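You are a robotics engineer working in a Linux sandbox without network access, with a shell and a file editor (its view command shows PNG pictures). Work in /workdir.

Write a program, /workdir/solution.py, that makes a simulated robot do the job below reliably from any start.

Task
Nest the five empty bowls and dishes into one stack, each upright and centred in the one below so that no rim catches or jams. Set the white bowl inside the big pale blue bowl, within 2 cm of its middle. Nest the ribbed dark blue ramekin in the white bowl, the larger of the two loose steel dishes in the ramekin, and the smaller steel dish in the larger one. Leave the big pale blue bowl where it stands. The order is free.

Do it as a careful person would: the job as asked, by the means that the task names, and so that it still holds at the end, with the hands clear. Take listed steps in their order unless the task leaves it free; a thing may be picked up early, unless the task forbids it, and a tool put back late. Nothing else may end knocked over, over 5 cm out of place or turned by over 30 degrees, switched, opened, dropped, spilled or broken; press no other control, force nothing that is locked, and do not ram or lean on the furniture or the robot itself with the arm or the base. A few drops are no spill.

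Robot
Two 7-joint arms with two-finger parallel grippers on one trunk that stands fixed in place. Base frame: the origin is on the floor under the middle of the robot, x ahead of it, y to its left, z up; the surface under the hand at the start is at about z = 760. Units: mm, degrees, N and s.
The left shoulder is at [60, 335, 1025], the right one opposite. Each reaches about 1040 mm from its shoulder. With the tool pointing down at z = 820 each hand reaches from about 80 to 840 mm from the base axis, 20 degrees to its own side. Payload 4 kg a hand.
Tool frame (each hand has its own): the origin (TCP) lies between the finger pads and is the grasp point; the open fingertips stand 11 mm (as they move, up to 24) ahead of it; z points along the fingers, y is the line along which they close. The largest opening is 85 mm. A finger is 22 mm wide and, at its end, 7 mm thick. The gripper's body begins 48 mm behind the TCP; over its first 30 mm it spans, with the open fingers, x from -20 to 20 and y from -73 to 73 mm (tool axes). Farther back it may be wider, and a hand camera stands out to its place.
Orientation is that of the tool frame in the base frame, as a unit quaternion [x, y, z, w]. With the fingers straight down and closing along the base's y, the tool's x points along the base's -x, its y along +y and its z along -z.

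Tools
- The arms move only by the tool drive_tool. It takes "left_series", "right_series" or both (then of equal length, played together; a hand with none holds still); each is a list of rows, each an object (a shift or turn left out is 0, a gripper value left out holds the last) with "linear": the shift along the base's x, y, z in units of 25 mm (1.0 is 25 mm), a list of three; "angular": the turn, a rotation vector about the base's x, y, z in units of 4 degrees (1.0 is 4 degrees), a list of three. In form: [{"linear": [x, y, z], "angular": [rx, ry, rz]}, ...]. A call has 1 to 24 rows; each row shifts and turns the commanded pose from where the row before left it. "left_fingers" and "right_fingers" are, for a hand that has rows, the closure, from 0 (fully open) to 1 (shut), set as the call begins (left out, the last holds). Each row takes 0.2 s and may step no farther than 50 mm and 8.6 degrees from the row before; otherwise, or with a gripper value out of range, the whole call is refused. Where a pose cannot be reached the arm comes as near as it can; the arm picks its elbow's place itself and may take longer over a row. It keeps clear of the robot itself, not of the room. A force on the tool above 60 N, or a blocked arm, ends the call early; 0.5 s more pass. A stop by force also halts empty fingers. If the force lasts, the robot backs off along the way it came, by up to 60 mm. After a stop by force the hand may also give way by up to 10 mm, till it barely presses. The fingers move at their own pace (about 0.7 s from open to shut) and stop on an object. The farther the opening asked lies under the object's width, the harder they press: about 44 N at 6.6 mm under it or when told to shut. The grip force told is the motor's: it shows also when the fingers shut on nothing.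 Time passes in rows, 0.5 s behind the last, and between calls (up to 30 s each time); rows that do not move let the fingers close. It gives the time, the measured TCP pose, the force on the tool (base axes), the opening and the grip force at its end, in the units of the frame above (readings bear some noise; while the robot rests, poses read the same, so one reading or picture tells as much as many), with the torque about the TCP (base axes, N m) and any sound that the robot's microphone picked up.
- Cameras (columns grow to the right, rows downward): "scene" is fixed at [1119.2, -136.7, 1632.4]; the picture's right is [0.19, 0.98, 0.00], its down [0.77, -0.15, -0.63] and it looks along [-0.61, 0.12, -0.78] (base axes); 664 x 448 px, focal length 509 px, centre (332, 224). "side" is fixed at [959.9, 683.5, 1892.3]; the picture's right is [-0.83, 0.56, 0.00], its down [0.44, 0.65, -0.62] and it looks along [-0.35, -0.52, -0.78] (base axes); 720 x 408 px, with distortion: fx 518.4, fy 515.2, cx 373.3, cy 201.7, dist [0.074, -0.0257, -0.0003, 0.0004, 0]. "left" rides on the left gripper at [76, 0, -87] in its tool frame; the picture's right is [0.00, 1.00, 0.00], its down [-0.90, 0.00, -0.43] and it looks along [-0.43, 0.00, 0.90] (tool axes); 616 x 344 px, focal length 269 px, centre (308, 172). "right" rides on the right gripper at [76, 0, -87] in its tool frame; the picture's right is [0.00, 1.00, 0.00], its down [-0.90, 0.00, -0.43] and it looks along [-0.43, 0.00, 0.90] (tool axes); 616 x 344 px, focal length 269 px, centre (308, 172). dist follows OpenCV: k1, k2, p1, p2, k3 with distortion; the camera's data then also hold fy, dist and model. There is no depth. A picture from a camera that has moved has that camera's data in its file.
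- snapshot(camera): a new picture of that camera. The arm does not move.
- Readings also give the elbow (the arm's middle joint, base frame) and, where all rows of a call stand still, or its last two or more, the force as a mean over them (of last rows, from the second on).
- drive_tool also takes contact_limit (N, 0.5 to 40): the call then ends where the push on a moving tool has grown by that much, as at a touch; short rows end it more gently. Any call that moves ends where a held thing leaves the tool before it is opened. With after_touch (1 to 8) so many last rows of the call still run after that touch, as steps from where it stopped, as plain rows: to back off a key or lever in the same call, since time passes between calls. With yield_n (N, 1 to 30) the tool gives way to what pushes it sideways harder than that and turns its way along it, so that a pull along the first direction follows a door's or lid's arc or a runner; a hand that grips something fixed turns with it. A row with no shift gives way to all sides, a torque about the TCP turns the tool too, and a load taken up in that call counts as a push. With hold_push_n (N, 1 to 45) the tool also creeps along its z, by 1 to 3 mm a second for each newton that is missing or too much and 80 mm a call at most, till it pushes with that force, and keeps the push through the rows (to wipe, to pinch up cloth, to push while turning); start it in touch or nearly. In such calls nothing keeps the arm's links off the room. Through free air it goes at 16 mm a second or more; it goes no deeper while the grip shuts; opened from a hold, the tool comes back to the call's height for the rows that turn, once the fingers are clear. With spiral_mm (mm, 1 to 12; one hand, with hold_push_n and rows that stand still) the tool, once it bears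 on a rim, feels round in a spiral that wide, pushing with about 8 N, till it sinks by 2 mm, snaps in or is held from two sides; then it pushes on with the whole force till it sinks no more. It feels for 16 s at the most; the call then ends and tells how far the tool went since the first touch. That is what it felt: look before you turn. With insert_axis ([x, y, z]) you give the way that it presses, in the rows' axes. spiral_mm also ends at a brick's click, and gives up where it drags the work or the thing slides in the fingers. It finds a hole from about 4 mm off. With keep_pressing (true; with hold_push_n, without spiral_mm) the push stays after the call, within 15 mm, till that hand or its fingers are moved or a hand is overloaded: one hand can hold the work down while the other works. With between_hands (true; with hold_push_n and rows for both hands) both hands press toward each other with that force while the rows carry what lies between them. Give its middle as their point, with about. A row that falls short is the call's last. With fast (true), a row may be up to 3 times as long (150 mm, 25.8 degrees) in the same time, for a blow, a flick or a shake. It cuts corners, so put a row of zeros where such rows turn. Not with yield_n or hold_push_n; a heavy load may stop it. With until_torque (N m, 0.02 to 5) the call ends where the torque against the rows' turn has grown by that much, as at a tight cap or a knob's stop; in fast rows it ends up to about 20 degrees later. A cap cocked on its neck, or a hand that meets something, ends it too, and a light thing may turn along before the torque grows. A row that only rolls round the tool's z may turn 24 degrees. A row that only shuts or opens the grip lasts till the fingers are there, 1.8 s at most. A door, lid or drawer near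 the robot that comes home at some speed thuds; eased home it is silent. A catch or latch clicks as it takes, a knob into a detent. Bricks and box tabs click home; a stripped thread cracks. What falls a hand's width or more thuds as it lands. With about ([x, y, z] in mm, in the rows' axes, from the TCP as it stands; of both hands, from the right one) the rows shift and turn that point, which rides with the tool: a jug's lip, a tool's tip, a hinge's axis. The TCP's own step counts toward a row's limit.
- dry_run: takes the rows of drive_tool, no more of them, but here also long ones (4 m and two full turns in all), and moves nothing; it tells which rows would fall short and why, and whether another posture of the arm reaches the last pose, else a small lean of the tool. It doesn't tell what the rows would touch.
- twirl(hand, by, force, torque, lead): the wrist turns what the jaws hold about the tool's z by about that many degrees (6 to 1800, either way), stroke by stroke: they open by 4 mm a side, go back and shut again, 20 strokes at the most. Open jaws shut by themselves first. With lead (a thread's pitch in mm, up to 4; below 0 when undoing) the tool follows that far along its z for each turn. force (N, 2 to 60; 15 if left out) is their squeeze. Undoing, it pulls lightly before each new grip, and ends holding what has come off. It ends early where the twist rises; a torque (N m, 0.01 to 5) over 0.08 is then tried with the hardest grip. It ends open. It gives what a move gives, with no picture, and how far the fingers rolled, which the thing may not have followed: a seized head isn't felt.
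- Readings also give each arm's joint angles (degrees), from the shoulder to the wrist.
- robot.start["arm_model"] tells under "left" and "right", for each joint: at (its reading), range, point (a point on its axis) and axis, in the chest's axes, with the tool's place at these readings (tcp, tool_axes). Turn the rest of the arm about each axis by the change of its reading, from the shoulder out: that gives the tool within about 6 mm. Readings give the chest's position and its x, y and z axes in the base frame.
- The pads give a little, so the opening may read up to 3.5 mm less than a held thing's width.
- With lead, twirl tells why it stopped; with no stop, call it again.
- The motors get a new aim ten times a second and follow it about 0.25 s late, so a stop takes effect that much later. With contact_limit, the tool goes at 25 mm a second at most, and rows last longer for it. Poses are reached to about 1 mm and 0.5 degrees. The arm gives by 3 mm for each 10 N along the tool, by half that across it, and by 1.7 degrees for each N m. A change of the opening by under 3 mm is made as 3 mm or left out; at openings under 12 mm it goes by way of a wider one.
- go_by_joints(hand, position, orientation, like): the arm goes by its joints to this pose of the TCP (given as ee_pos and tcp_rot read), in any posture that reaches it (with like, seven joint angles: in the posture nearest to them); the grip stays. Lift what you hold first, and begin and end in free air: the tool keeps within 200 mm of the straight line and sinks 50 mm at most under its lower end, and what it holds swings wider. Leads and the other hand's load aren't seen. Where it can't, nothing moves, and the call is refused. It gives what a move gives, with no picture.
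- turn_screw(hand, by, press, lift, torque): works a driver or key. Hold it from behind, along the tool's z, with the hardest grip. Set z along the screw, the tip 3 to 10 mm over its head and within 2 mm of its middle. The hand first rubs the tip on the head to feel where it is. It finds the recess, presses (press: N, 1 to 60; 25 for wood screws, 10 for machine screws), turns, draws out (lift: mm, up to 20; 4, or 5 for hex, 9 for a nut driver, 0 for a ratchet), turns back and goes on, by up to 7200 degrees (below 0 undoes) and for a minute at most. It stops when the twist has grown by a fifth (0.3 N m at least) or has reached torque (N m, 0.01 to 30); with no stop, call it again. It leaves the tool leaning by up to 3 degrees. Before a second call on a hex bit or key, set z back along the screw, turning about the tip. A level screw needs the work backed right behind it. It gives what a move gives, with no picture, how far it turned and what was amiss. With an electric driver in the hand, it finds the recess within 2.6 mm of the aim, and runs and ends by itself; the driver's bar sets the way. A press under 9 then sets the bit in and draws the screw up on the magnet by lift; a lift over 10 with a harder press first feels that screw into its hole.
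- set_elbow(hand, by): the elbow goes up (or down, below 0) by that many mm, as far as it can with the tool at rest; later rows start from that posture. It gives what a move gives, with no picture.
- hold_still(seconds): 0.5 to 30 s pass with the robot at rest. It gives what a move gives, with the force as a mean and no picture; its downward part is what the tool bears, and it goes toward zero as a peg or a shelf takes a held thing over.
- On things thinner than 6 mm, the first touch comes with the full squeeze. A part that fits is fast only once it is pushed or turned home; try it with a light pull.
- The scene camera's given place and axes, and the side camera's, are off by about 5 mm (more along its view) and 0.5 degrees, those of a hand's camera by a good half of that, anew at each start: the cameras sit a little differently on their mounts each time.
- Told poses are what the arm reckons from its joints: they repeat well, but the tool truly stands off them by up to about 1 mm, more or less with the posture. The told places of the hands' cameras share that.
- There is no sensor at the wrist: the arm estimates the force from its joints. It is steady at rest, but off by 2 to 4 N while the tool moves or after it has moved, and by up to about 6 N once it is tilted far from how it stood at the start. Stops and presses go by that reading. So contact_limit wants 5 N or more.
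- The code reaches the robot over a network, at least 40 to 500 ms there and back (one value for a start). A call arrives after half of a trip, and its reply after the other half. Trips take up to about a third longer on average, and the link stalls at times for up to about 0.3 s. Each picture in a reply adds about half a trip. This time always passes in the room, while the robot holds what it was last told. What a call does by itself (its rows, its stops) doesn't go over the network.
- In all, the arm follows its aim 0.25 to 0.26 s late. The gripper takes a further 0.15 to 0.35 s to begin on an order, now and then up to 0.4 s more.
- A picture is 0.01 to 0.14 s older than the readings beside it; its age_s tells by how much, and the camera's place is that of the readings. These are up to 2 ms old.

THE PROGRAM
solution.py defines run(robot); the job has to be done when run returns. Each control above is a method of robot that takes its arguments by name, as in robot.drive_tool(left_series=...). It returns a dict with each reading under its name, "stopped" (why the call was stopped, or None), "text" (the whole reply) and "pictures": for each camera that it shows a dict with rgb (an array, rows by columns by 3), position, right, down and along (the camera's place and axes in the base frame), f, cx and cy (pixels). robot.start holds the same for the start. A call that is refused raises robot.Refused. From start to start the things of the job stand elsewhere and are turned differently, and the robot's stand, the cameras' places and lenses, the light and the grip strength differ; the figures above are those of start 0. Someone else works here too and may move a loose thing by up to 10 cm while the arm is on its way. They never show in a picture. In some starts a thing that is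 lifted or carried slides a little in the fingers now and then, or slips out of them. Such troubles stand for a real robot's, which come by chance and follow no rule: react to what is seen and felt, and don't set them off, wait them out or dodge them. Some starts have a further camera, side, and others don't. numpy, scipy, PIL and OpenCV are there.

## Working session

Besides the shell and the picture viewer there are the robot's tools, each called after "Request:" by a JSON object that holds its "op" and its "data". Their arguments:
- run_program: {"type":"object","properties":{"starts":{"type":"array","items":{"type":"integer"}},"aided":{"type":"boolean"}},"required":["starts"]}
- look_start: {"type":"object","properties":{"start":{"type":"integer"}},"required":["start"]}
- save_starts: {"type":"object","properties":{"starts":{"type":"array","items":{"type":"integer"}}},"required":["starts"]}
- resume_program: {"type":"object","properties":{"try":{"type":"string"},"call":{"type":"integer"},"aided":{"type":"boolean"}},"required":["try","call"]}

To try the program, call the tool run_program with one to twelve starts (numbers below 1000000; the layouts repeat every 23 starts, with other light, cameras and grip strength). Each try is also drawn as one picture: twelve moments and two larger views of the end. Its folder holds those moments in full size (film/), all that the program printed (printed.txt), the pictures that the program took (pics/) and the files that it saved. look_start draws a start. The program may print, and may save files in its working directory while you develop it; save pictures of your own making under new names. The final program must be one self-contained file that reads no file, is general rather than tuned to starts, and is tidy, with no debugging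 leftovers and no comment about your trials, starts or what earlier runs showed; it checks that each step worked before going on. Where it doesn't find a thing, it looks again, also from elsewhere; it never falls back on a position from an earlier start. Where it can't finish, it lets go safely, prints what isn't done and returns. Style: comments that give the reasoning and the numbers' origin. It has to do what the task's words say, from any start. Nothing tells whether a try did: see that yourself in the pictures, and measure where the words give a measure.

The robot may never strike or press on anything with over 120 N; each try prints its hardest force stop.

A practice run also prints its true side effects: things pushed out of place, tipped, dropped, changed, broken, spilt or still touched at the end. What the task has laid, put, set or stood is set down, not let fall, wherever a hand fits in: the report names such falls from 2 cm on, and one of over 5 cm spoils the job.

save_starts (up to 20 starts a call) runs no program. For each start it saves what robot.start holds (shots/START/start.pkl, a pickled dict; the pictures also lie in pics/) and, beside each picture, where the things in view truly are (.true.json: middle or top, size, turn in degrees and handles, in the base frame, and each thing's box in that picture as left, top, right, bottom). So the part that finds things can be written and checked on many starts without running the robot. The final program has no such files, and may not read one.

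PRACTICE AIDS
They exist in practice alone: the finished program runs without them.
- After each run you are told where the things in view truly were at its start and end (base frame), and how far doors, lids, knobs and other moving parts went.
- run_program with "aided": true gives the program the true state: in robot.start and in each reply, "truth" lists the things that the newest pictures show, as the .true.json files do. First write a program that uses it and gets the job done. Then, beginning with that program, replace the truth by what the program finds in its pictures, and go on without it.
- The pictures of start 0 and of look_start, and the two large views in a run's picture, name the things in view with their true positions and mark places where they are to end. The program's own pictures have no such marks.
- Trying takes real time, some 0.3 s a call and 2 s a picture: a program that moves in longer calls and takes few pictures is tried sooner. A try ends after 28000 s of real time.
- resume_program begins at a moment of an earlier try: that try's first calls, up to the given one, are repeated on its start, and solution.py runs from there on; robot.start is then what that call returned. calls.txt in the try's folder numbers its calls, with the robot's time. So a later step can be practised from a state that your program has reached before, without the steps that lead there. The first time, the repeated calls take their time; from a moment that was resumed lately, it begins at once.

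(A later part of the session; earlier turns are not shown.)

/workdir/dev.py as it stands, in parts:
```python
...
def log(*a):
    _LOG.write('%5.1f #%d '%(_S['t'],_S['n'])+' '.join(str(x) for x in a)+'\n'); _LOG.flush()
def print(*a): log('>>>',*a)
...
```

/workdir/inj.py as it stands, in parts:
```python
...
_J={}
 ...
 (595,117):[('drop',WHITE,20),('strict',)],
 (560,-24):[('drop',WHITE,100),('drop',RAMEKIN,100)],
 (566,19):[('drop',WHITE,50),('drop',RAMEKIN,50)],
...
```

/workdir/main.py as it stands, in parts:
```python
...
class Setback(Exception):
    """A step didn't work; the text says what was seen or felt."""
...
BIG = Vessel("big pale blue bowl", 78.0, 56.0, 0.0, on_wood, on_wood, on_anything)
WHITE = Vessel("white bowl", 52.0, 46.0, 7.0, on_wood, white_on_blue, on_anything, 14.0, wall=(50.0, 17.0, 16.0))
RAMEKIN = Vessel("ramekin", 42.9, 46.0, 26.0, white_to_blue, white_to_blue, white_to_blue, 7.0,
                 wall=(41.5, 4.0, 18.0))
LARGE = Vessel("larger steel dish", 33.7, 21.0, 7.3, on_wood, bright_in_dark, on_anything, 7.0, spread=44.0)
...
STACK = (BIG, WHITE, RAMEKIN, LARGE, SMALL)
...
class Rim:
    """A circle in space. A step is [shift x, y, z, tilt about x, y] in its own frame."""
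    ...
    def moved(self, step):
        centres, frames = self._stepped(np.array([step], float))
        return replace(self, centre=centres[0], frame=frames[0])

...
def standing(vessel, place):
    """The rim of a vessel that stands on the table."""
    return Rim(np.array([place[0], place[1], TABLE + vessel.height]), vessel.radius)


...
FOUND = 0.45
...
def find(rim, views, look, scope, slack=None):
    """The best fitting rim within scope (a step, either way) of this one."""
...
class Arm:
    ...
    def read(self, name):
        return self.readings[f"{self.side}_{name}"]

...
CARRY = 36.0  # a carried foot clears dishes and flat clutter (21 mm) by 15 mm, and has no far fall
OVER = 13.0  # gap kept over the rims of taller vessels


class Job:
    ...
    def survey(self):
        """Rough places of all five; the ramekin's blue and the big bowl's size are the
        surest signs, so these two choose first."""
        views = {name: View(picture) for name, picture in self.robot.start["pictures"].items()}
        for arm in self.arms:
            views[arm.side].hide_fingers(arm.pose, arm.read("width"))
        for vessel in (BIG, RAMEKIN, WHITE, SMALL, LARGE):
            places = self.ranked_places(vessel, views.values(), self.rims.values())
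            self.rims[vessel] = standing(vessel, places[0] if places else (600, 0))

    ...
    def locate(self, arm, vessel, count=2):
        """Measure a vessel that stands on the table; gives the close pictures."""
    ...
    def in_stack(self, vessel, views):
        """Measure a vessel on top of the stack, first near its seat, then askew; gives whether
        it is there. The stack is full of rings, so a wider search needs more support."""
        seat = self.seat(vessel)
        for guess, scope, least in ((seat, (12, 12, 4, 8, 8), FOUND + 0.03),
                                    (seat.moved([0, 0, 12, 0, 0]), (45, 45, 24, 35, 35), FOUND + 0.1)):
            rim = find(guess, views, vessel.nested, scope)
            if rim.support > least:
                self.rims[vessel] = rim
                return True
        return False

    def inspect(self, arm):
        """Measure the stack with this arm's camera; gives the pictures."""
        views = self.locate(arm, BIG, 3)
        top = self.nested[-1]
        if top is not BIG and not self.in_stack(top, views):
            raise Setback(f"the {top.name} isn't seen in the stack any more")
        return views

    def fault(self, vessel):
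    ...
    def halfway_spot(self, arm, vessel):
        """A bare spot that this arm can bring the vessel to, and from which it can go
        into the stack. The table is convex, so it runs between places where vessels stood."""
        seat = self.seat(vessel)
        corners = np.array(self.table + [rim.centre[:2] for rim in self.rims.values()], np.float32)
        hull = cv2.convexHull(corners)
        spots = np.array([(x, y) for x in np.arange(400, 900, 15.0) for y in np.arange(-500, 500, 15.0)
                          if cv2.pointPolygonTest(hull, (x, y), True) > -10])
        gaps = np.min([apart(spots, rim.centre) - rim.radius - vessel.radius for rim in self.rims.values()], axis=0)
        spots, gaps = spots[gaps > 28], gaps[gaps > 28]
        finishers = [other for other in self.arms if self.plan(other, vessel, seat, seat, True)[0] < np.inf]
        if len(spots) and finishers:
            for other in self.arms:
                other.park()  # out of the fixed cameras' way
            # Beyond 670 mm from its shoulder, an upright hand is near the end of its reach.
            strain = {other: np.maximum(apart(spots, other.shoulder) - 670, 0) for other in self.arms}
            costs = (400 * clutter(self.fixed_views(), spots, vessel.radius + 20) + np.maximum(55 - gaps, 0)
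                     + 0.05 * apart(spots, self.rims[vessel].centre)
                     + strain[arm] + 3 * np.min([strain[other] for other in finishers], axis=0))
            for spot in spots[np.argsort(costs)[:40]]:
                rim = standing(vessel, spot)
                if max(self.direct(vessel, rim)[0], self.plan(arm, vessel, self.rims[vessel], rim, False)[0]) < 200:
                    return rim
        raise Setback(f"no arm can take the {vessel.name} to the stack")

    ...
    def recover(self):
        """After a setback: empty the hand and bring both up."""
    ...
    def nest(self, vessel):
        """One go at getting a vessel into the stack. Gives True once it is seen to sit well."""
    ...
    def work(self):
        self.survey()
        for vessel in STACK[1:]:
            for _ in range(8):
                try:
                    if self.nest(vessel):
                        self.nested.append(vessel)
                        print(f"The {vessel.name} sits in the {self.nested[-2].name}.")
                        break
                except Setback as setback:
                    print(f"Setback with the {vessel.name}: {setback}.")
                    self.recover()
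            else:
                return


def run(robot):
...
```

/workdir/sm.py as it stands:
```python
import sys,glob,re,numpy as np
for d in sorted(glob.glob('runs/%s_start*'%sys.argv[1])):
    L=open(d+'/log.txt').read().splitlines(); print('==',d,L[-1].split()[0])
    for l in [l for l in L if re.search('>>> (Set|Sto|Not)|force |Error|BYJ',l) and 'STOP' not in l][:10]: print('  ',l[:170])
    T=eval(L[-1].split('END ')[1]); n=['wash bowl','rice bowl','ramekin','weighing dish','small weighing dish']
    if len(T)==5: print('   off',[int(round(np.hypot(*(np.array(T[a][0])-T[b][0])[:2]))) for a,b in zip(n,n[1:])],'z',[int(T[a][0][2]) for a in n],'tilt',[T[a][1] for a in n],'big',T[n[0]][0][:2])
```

View /workdir/runs/015_start4/film.png

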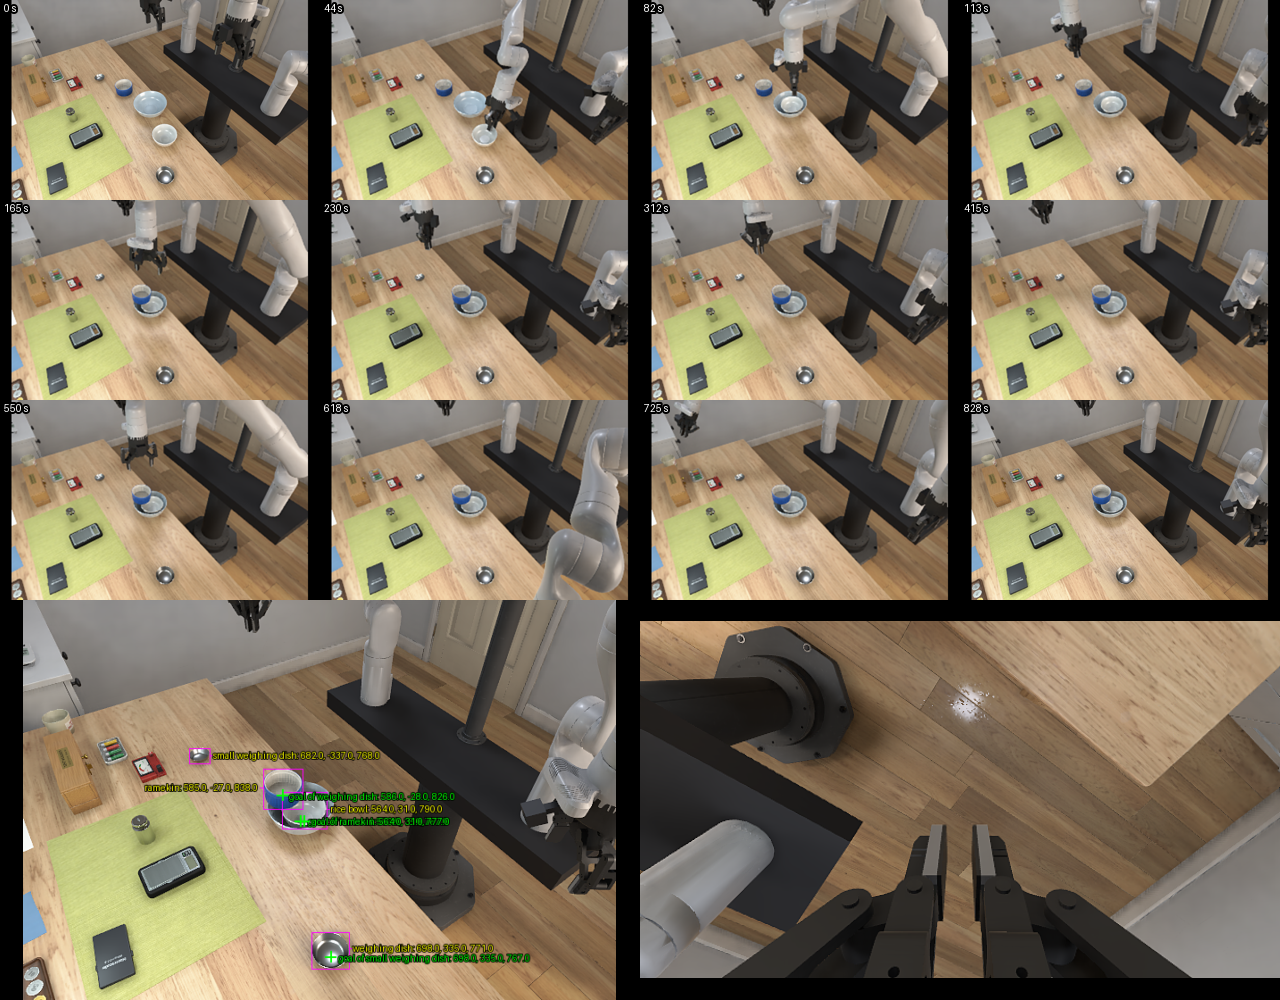

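```bash
cd /workdir && python3 - <<'EOF'
s=open('main.py').read()
def rep(a,b,n=1):
    global s
    assert s.count(a)==n,(a,s.count(a))
    s=s.replace(a,b)
rep('''        """Measure a vessel on top of the stack, first near its seat, then askew; gives whether
        it is there. The stack is full of rings, so a wider search needs more support."""
        seat = self.seat(vessel)
        for guess, scope, least in ((seat, (12, 12, 4, 8, 8), FOUND + 0.03),
                                    (seat.moved([0, 0, 12, 0, 0]), (45, 45, 24, 35, 35), FOUND + 0.1)):
            rim = find(guess, views, vessel.nested, scope)
''','''        """Measure a vessel on top of the stack; gives whether it is there. It is sought in its
        seat, then riding high and askew there or where it left the hand. The stack is full
        of rings, so the wider searches need more support."""
        seat = self.seat(vessel)
        searches = [(seat, (12, 12, 4, 8, 8), FOUND + 0.03)]
        for x, y, _ in (seat.centre, self.rims[vessel].centre):
            perched = Rim(np.array([x, y, seat.centre[2] + 12]), vessel.radius)
            searches.append((perched, (45, 45, 24, 35, 35), FOUND + 0.1))
        for guess, scope, least in searches:
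            rim = find(guess, views, vessel.nested, scope)
''')
open('main.py','w').write(s)
EOF
grep -n "truth\|>>>\|find\|STOP" runs/015_start5/log.txt | cut -c1-200 | sed -n 30,62p
```

```text
42:106.3 #58   find pick_up ramekin pic 22 x1 scope 5 sup 0.00 c [ 658.5 -221.5  806. ] tilt 0.0 err [100.5   3.5   0. ] ttilt 0
43:106.3 #58 >>> Setback with the ramekin: the ramekin has been moved.
44:110.5 #61   find spot_on_table wash bowl pic 23 x1 scope 135 sup 0.94 c [632.6 -48.7 816. ] tilt 0.0 err [0.6 0.3 0. ] ttilt 0
45:123.3 #67   find spot_on_table wash bowl pic 26 x3 scope 12 sup 0.93 c [632.1 -48.7 816. ] tilt 0.0 err [0.1 0.3 0. ] ttilt 0
47:123.3 #67   find in_stack rice bowl pic 26 x3 scope 12 sup 0.98 c [623.1 -44.8 813.5] tilt 0.1 err [0.1 0.1 0.5] ttilt 0
48:126.3 #69   find spot_on_table ramekin pic 27 x1 scope 135 sup 0.75 c [ 558.2 -224.7  806. ] tilt 0.0 err [ 0.2  0.3 -0. ] ttilt 0
49:133.4 #73   find spot_on_table ramekin pic 29 x2 scope 12 sup 0.86 c [ 557.7 -225.1  806. ] tilt 0.0 err [-0.3 -0.1  0. ] ttilt 0
51:136.7 #75   find pick_up ramekin pic 30 x1 scope 5 sup 0.72 c [ 556.9 -223.9  806. ] tilt 0.0 err [-1.1  1.1  0. ] ttilt 0
54:145.1 #80    truth ramekin -> [557.0, -225.0, 819.0] tilt 0
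55:145.1 #80   find check_hold ramekin pic 31 x1 scope 8 sup 0.82 c [ 557.3 -224.2  844.2] tilt 2.0 err [1.  0.4 2.2] ttilt 0
57:147.0 #82    truth ramekin -> [565.0, -197.0, 816.0] tilt 2
58:147.0 #82   find check_hold ramekin pic 32 x1 scope 8 sup 0.84 c [ 566.  -197.2  840.9] tilt 0.6 err [ 0.7 -0.3  1.9] ttilt 2
60:149.7 #83 >>> Set INJECT drop ramekin 75
63:153.1 #85 >>> Setback with the ramekin: the held thing left the tool.
64:154.4 #87    truth ramekin -> [602.0, -113.0, 840.0] tilt 8
65:154.4 #87   find check_hold ramekin pic 33 x1 scope 8 sup 0.71 c [ 602.4 -117.2  868.8] tilt 4.0 err [ 1.6 -3.3  5.9] ttilt 8
67:156.0 #88 STOP stopped in row 4 (right hand): the held thing left the tool; the commanded pose is now the measured one
69:163.1 #93    truth ramekin -> [588.0, -152.0, 806.0] tilt 52
70:163.1 #93   find spot_on_table wash bowl pic 34 x1 scope 135 sup 0.84 c [632.8 -48.3 816. ] tilt 0.0 err [0.8 0.7 0. ] ttilt 0
71:175.4 #99   find spot_on_table wash bowl pic 37 x3 scope 12 sup 0.81 c [632.4 -48.2 816. ] tilt 0.0 err [0.4 0.8 0. ] ttilt 0
73:175.4 #99   find in_stack ramekin pic 37 x3 scope 12 sup 0.27 c [618.3 -37.9 847.2] tilt 0.6 err [ 30.5 114.   18.2] ttilt 52
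74:175.4 #99   find in_stack ramekin pic 37 x3 scope 45 sup 0.32 c [635.  -51.4 830.4] tilt 25.2 err [ 38.7 105.7   3.6] ttilt 52
75:182.0 #101   find spot_on_table ramekin pic 38 x1 scope 135 sup 0.24 c [ 583.1 -211.1  806. ] tilt 0.0 err [ -4.9 -59.1 -23. ] ttilt 52
77:189.8 #106   find spot_on_table ramekin pic 41 x1 scope 135 sup 0.28 c [633.8 -51.2 806. ] tilt 0.0 err [ 45.8 100.8 -23. ] ttilt 52
78:201.0 #112   find spot_on_table ramekin pic 44 x3 scope 12 sup 0.10 c [634.8 -39.8 806. ] tilt 0.0 err [ 46.8 112.2 -23. ] ttilt 52
79:201.0 #112   find spot_on_table ramekin pic 44 x3 scope 20 sup 0.32 c [634.4 -51.7 829.6] tilt 23.8 err [ 38.7 105.5   2.5] ttilt 52
81:206.1 #114   find spot_on_table ramekin pic 45 x1 scope 135 sup 0.08 c [ 882.8 -462.1  806. ] tilt 0.0 err [ 294.8 -310.1  -23. ] ttilt 52
83:212.7 #117   find spot_on_table ramekin pic 46 x1 scope 135 sup 0.10 c [943.8 632.  806. ] tilt 0.0 err [355.8 784.  -23. ] ttilt 52
85:251.9 #136   find spot_on_table ramekin pic 55 x1 scope 135 sup 0.17 c [1155.6 -412.2  806. ] tilt 0.0 err [ 567.6 -260.2  -23. ] ttilt 52
87:251.9 #136 >>> Setback with the ramekin: the ramekin wasn't found.
88:255.9 #138   find spot_on_table wash bowl pic 56 x1 scope 135 sup 0.83 c [632.8 -48.5 816. ] tilt 0.0 err [0.8 0.5 0. ] ttilt 0
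89:267.2 #144   find spot_on_table wash bowl pic 59 x3 scope 12 sup 0.83 c [632.4 -48.3 816. ] tilt 0.0 err [0.4 0.7 0. ] ttilt 0
91:267.2 #144   find in_stack ramekin pic 59 x3 scope 12 sup 0.26 c [625.6 -54.9 847.4] tilt 0.8 err [37.9 97.2 18.4] ttilt 52
```

View /workdir/runs/015_start5/film.png

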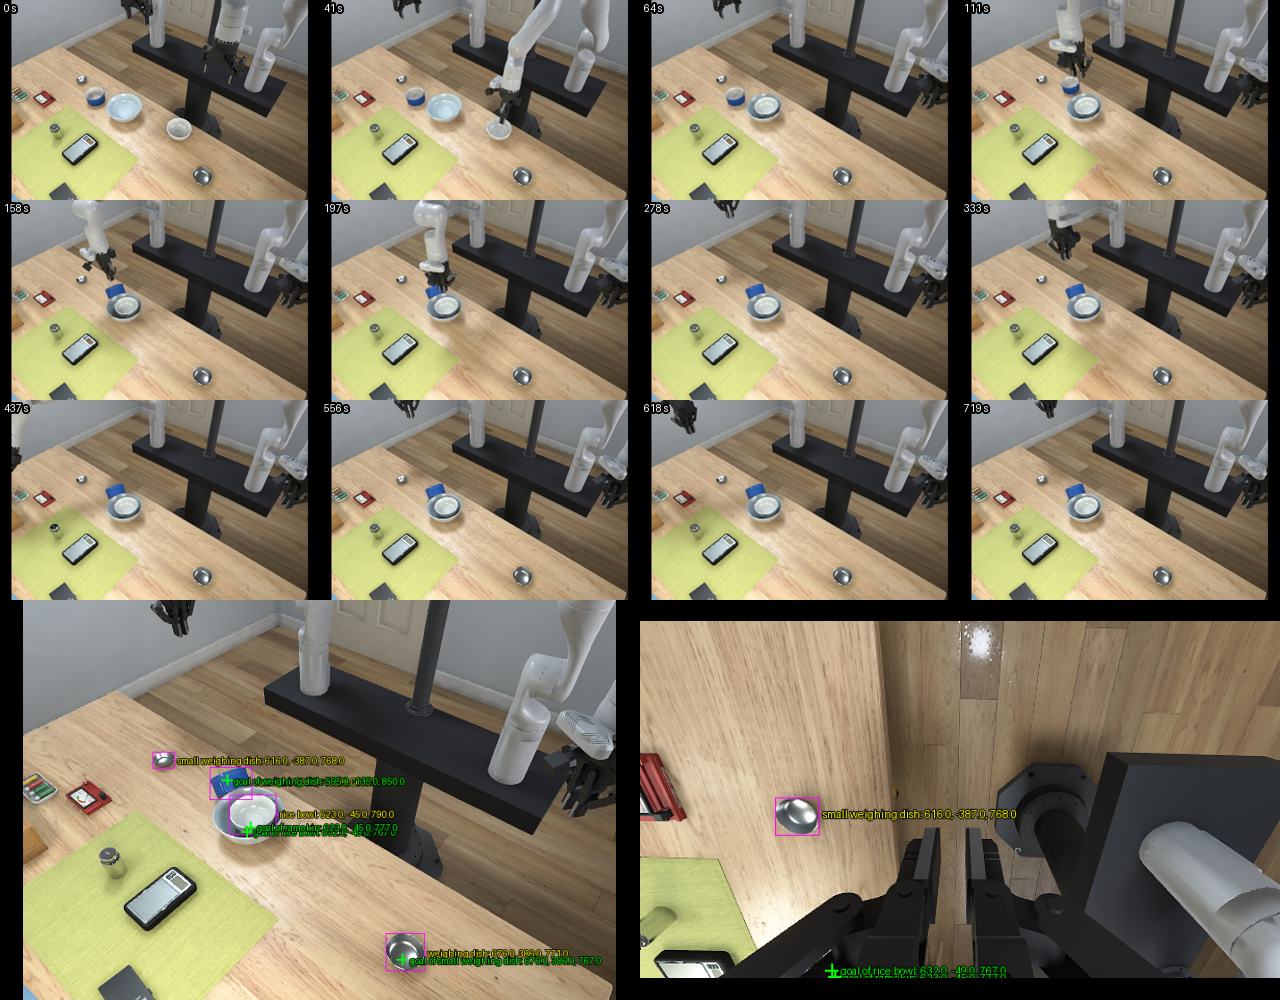

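```bash
cd /workdir && python3 - <<'EOF'
s=open('main.py').read()
def rep(a,b,n=1):
    global s
    assert s.count(a)==n,(a,s.count(a))
    s=s.replace(a,b)
rep('''        """Measure the stack with this arm's camera; gives the pictures."""
        views = self.locate(arm, BIG, 3)
        top = self.nested[-1]
        if top is not BIG and not self.in_stack(top, views):
            raise Setback(f"the {top.name} isn't seen in the stack any more")
        return views
''','''        """Measure the stack with this arm's camera; if its top has gone, that step is open again."""
        views = self.locate(arm, BIG, 3)
        top = self.nested[-1]
        if top is not BIG and not self.in_stack(top, views):
            self.nested.pop()
            raise Setback(f"the {top.name} isn't seen in the stack any more")
''')
rep('''        self.survey()
        for vessel in STACK[1:]:
            for _ in range(8):
                try:
                    if self.nest(vessel):
                        self.nested.append(vessel)
                        print(f"The {vessel.name} sits in the {self.nested[-2].name}.")
                        break
                except Setback as setback:
                    print(f"Setback with the {vessel.name}: {setback}.")
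                    self.recover()
            else:
                return
''','''        self.survey()
        goes = Counter()
        while len(self.nested) < len(STACK):
            vessel = STACK[len(self.nested)]
            goes[vessel] += 1
            if goes[vessel] > MOST_GOES:
                return
            try:
                if self.nest(vessel):
                    print(f"The {vessel.name} sits in the {self.nested[-1].name}.")
                    self.nested.append(vessel)
            except Setback as setback:
                print(f"Setback with the {vessel.name}: {setback}.")
                self.recover()
''')
rep('''OVER = 13.0  # gap kept over the rims of taller vessels
''','''OVER = 13.0  # gap kept over the rims of taller vessels
MOST_GOES = 8  # for one vessel: two if it has to be fetched nearer first, the rest for setbacks
''')
rep('''            self.rims[vessel] = standing(vessel, places[0] if places else (600, 0))''',
'''            # With no sign of it, the looking begins straight ahead.
            self.rims[vessel] = standing(vessel, places[0] if places else (600, 0))''')
rep('''if cv2.pointPolygonTest(hull, (x, y), True) > -10])''','''if cv2.pointPolygonTest(hull, (x, y), True) > -10]).reshape(-1, 2)''')
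open('main.py','w').write(s)
EOF
awk 'length>120' main.py; python3 -m pyflakes main.py 2>&1 | head; python3 -c "import main"; cp main.py clean_v5.py; cp main.py solution.py
```

```text
python3.13: No module named pyflakes
```

```bash
cd /workdir && python3 - <<'EOF'
s=open('inj.py').read()
s=s.replace(""" (560,-24):[('drop',WHITE,100),('drop',RAMEKIN,100)],""",""" (560,-24):[('unseen',WHITE),('unseen',LARGE),('drop',RAMEKIN,40)],""")
s+='''
_ins=Job.in_stack
def _is(s,vessel,views):
    if ('unseen',vessel) in _J['plan'] and sys._getframe(1).f_code.co_name=='inspect':
        _J['plan'].remove(('unseen',vessel)); log('>>> Set INJECT unseen',vessel.name); return False
    return _ins(s,vessel,views)
Job.in_stack=_is
'''
open('inj.py','w').write(s)
EOF
cat main.py dev.py inj.py > solution.py
```

```text
(no output)
```

Request:
{"op": "run_program", "data": {"starts": [4,2], "aided": true}}

```text
start 4: the program ran to its end; ended at 445 s after 205 calls; force stops 0; side effects: none; picture: runs/016_start4/film.png
truly, at the start (base frame, mm): rice bowl middle [607.0, 198.0, 783.0], turned -140.0 degrees; wash bowl top [566.0, 19.0, 767.0], turned -86.0 degrees; ramekin middle [611.0, -172.0, 783.0], turned 132.0 degrees; weighing dish middle [698.0, 335.0, 771.0], turned -127.0 degrees; small weighing dish middle [682.0, -337.0, 768.0], turned 70.0 degrees; wash bowl middle [566.0, 19.0, 788.0], turned -86.0 degrees
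truly, at the end (base frame, mm): rice bowl middle [568.0, 30.0, 790.0], turned -151.0 degrees; wash bowl top [566.0, 18.0, 767.0], turned -86.0 degrees; ramekin middle [568.0, 30.0, 815.0], turned 167.0 degrees; weighing dish middle [569.0, 29.0, 811.0], turned -157.0 degrees; small weighing dish middle [568.0, 29.0, 813.0], turned 98.0 degrees
truly, parts that move: tare key slides from 0 (shut) to 1 (open) mm: -0 at the start, -0 to -0 on the way, -0 at the end; mode key slides from 0 (shut) to 1 (open) mm: -0 at the start, -0 to -0 on the way, -0 at the end; power key slides from 0 (shut) to 1 (open) mm: -0 at the start, -0 to -0 on the way, -0 at the end; tester slider slides from 0 (shut) to 20 (open) mm: 0 at the start, 0 to 0 on the way, 0 at the end; left work table drawer slides from 0 (shut) to 661 (open) mm: 0 at the start, 0 to 0 on the way, 0 at the end; case hook turns from 0 (shut) to 70 (open) degrees: 0 at the start, 0 to 0 on the way, 0 at the end; weight case lid turns from 0 (shut) to 92 (open) degrees: -0 at the start, -0 to -0 on the way, -0 at the end; tester needle turns from -44 (shut) to 46 (open) degrees: -44 at the start, -44 to -44 on the way, -44 at the end

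start 2: the program ran to its end; ended at 471 s after 280 calls; force stops 0; side effects: none; picture: runs/016_start2/film.png
truly, at the start (base frame, mm): rice bowl middle [629.0, 165.0, 783.0], turned 23.0 degrees; wash bowl top [560.0, -24.0, 767.0], turned 176.0 degrees; ramekin middle [568.0, -421.0, 783.0], turned -12.0 degrees; weighing dish middle [726.0, 358.0, 771.0], turned 168.0 degrees; small weighing dish middle [671.0, -314.0, 768.0], turned 177.0 degrees; wash bowl middle [560.0, -24.0, 788.0], turned 176.0 degrees
truly, at the end (base frame, mm): rice bowl middle [560.0, -25.0, 790.0], turned 13.0 degrees; wash bowl top [560.0, -24.0, 767.0], turned 176.0 degrees; ramekin middle [560.0, -25.0, 815.0], turned 33.0 degrees; weighing dish middle [560.0, -24.0, 810.0], turned 138.0 degrees; small weighing dish middle [559.0, -24.0, 812.0], turned -152.0 degrees
truly, parts that move: tare key slides from 0 (shut) to 1 (open) mm: -0 at the start, -0 to -0 on the way, -0 at the end; mode key slides from 0 (shut) to 1 (open) mm: -0 at the start, -0 to -0 on the way, -0 at the end; power key slides from 0 (shut) to 1 (open) mm: -0 at the start, -0 to -0 on the way, -0 at the end; tester slider slides from 0 (shut) to 20 (open) mm: 0 at the start, 0 to 0 on the way, 0 at the end; left work table drawer slides from 0 (shut) to 661 (open) mm: 0 at the start, 0 to 0 on the way, 0 at the end; weight case lid turns from 0 (shut) to 92 (open) degrees: -0 at the start, -0 to -0 on the way, -0 at the end; case hook turns from 0 (shut) to 70 (open) degrees: 0 at the start, 0 to 0 on the way, 0 at the end; tester needle turns from -44 (shut) to 46 (open) degrees: -44 at the start, -44 to -44 on the way, -44 at the end
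```

```bash
cd /workdir && python3 sm.py 016 | cut -c1-170; cp main.py solution.py; cmp solution.py clean_v5.py && echo same
```

```text
== runs/016_start2 471.4
    40.8 #21 >>> Setback with the white bowl: the white bowl has slid 9 mm in the fingers.
   155.9 #95 >>> Set INJECT unseen white bowl
   155.9 #95 >>> Setback with the ramekin: the white bowl isn't seen in the stack any more.
   211.9 #129 >>> Set INJECT drop ramekin 40
   215.4 #131 >>> Setback with the ramekin: the held thing left the tool.
   384.5 #228 >>> Set INJECT unseen larger steel dish
   384.5 #228 >>> Setback with the smaller steel dish: the larger steel dish isn't seen in the stack any more.
   off [1, 0, 1, 1] z [788, 790, 815, 810, 812] tilt [0, 0, 1, 1, 1] big [560.0, -24.0]
== runs/016_start4 445.1
    52.9 #22 >>> Set INJECT drop white bowl 50
    57.2 #24 >>> Setback with the white bowl: the held thing left the tool.
   145.4 #65 >>> Set INJECT drop ramekin 50
   149.3 #67 >>> Setback with the ramekin: stopped in row 4 (right hand): the held thing left the tool; the commanded pose is now the measured one.
   off [12, 0, 1, 1] z [788, 790, 815, 811, 813] tilt [0, 0, 1, 1, 1] big [566.0, 18.0]
same
```

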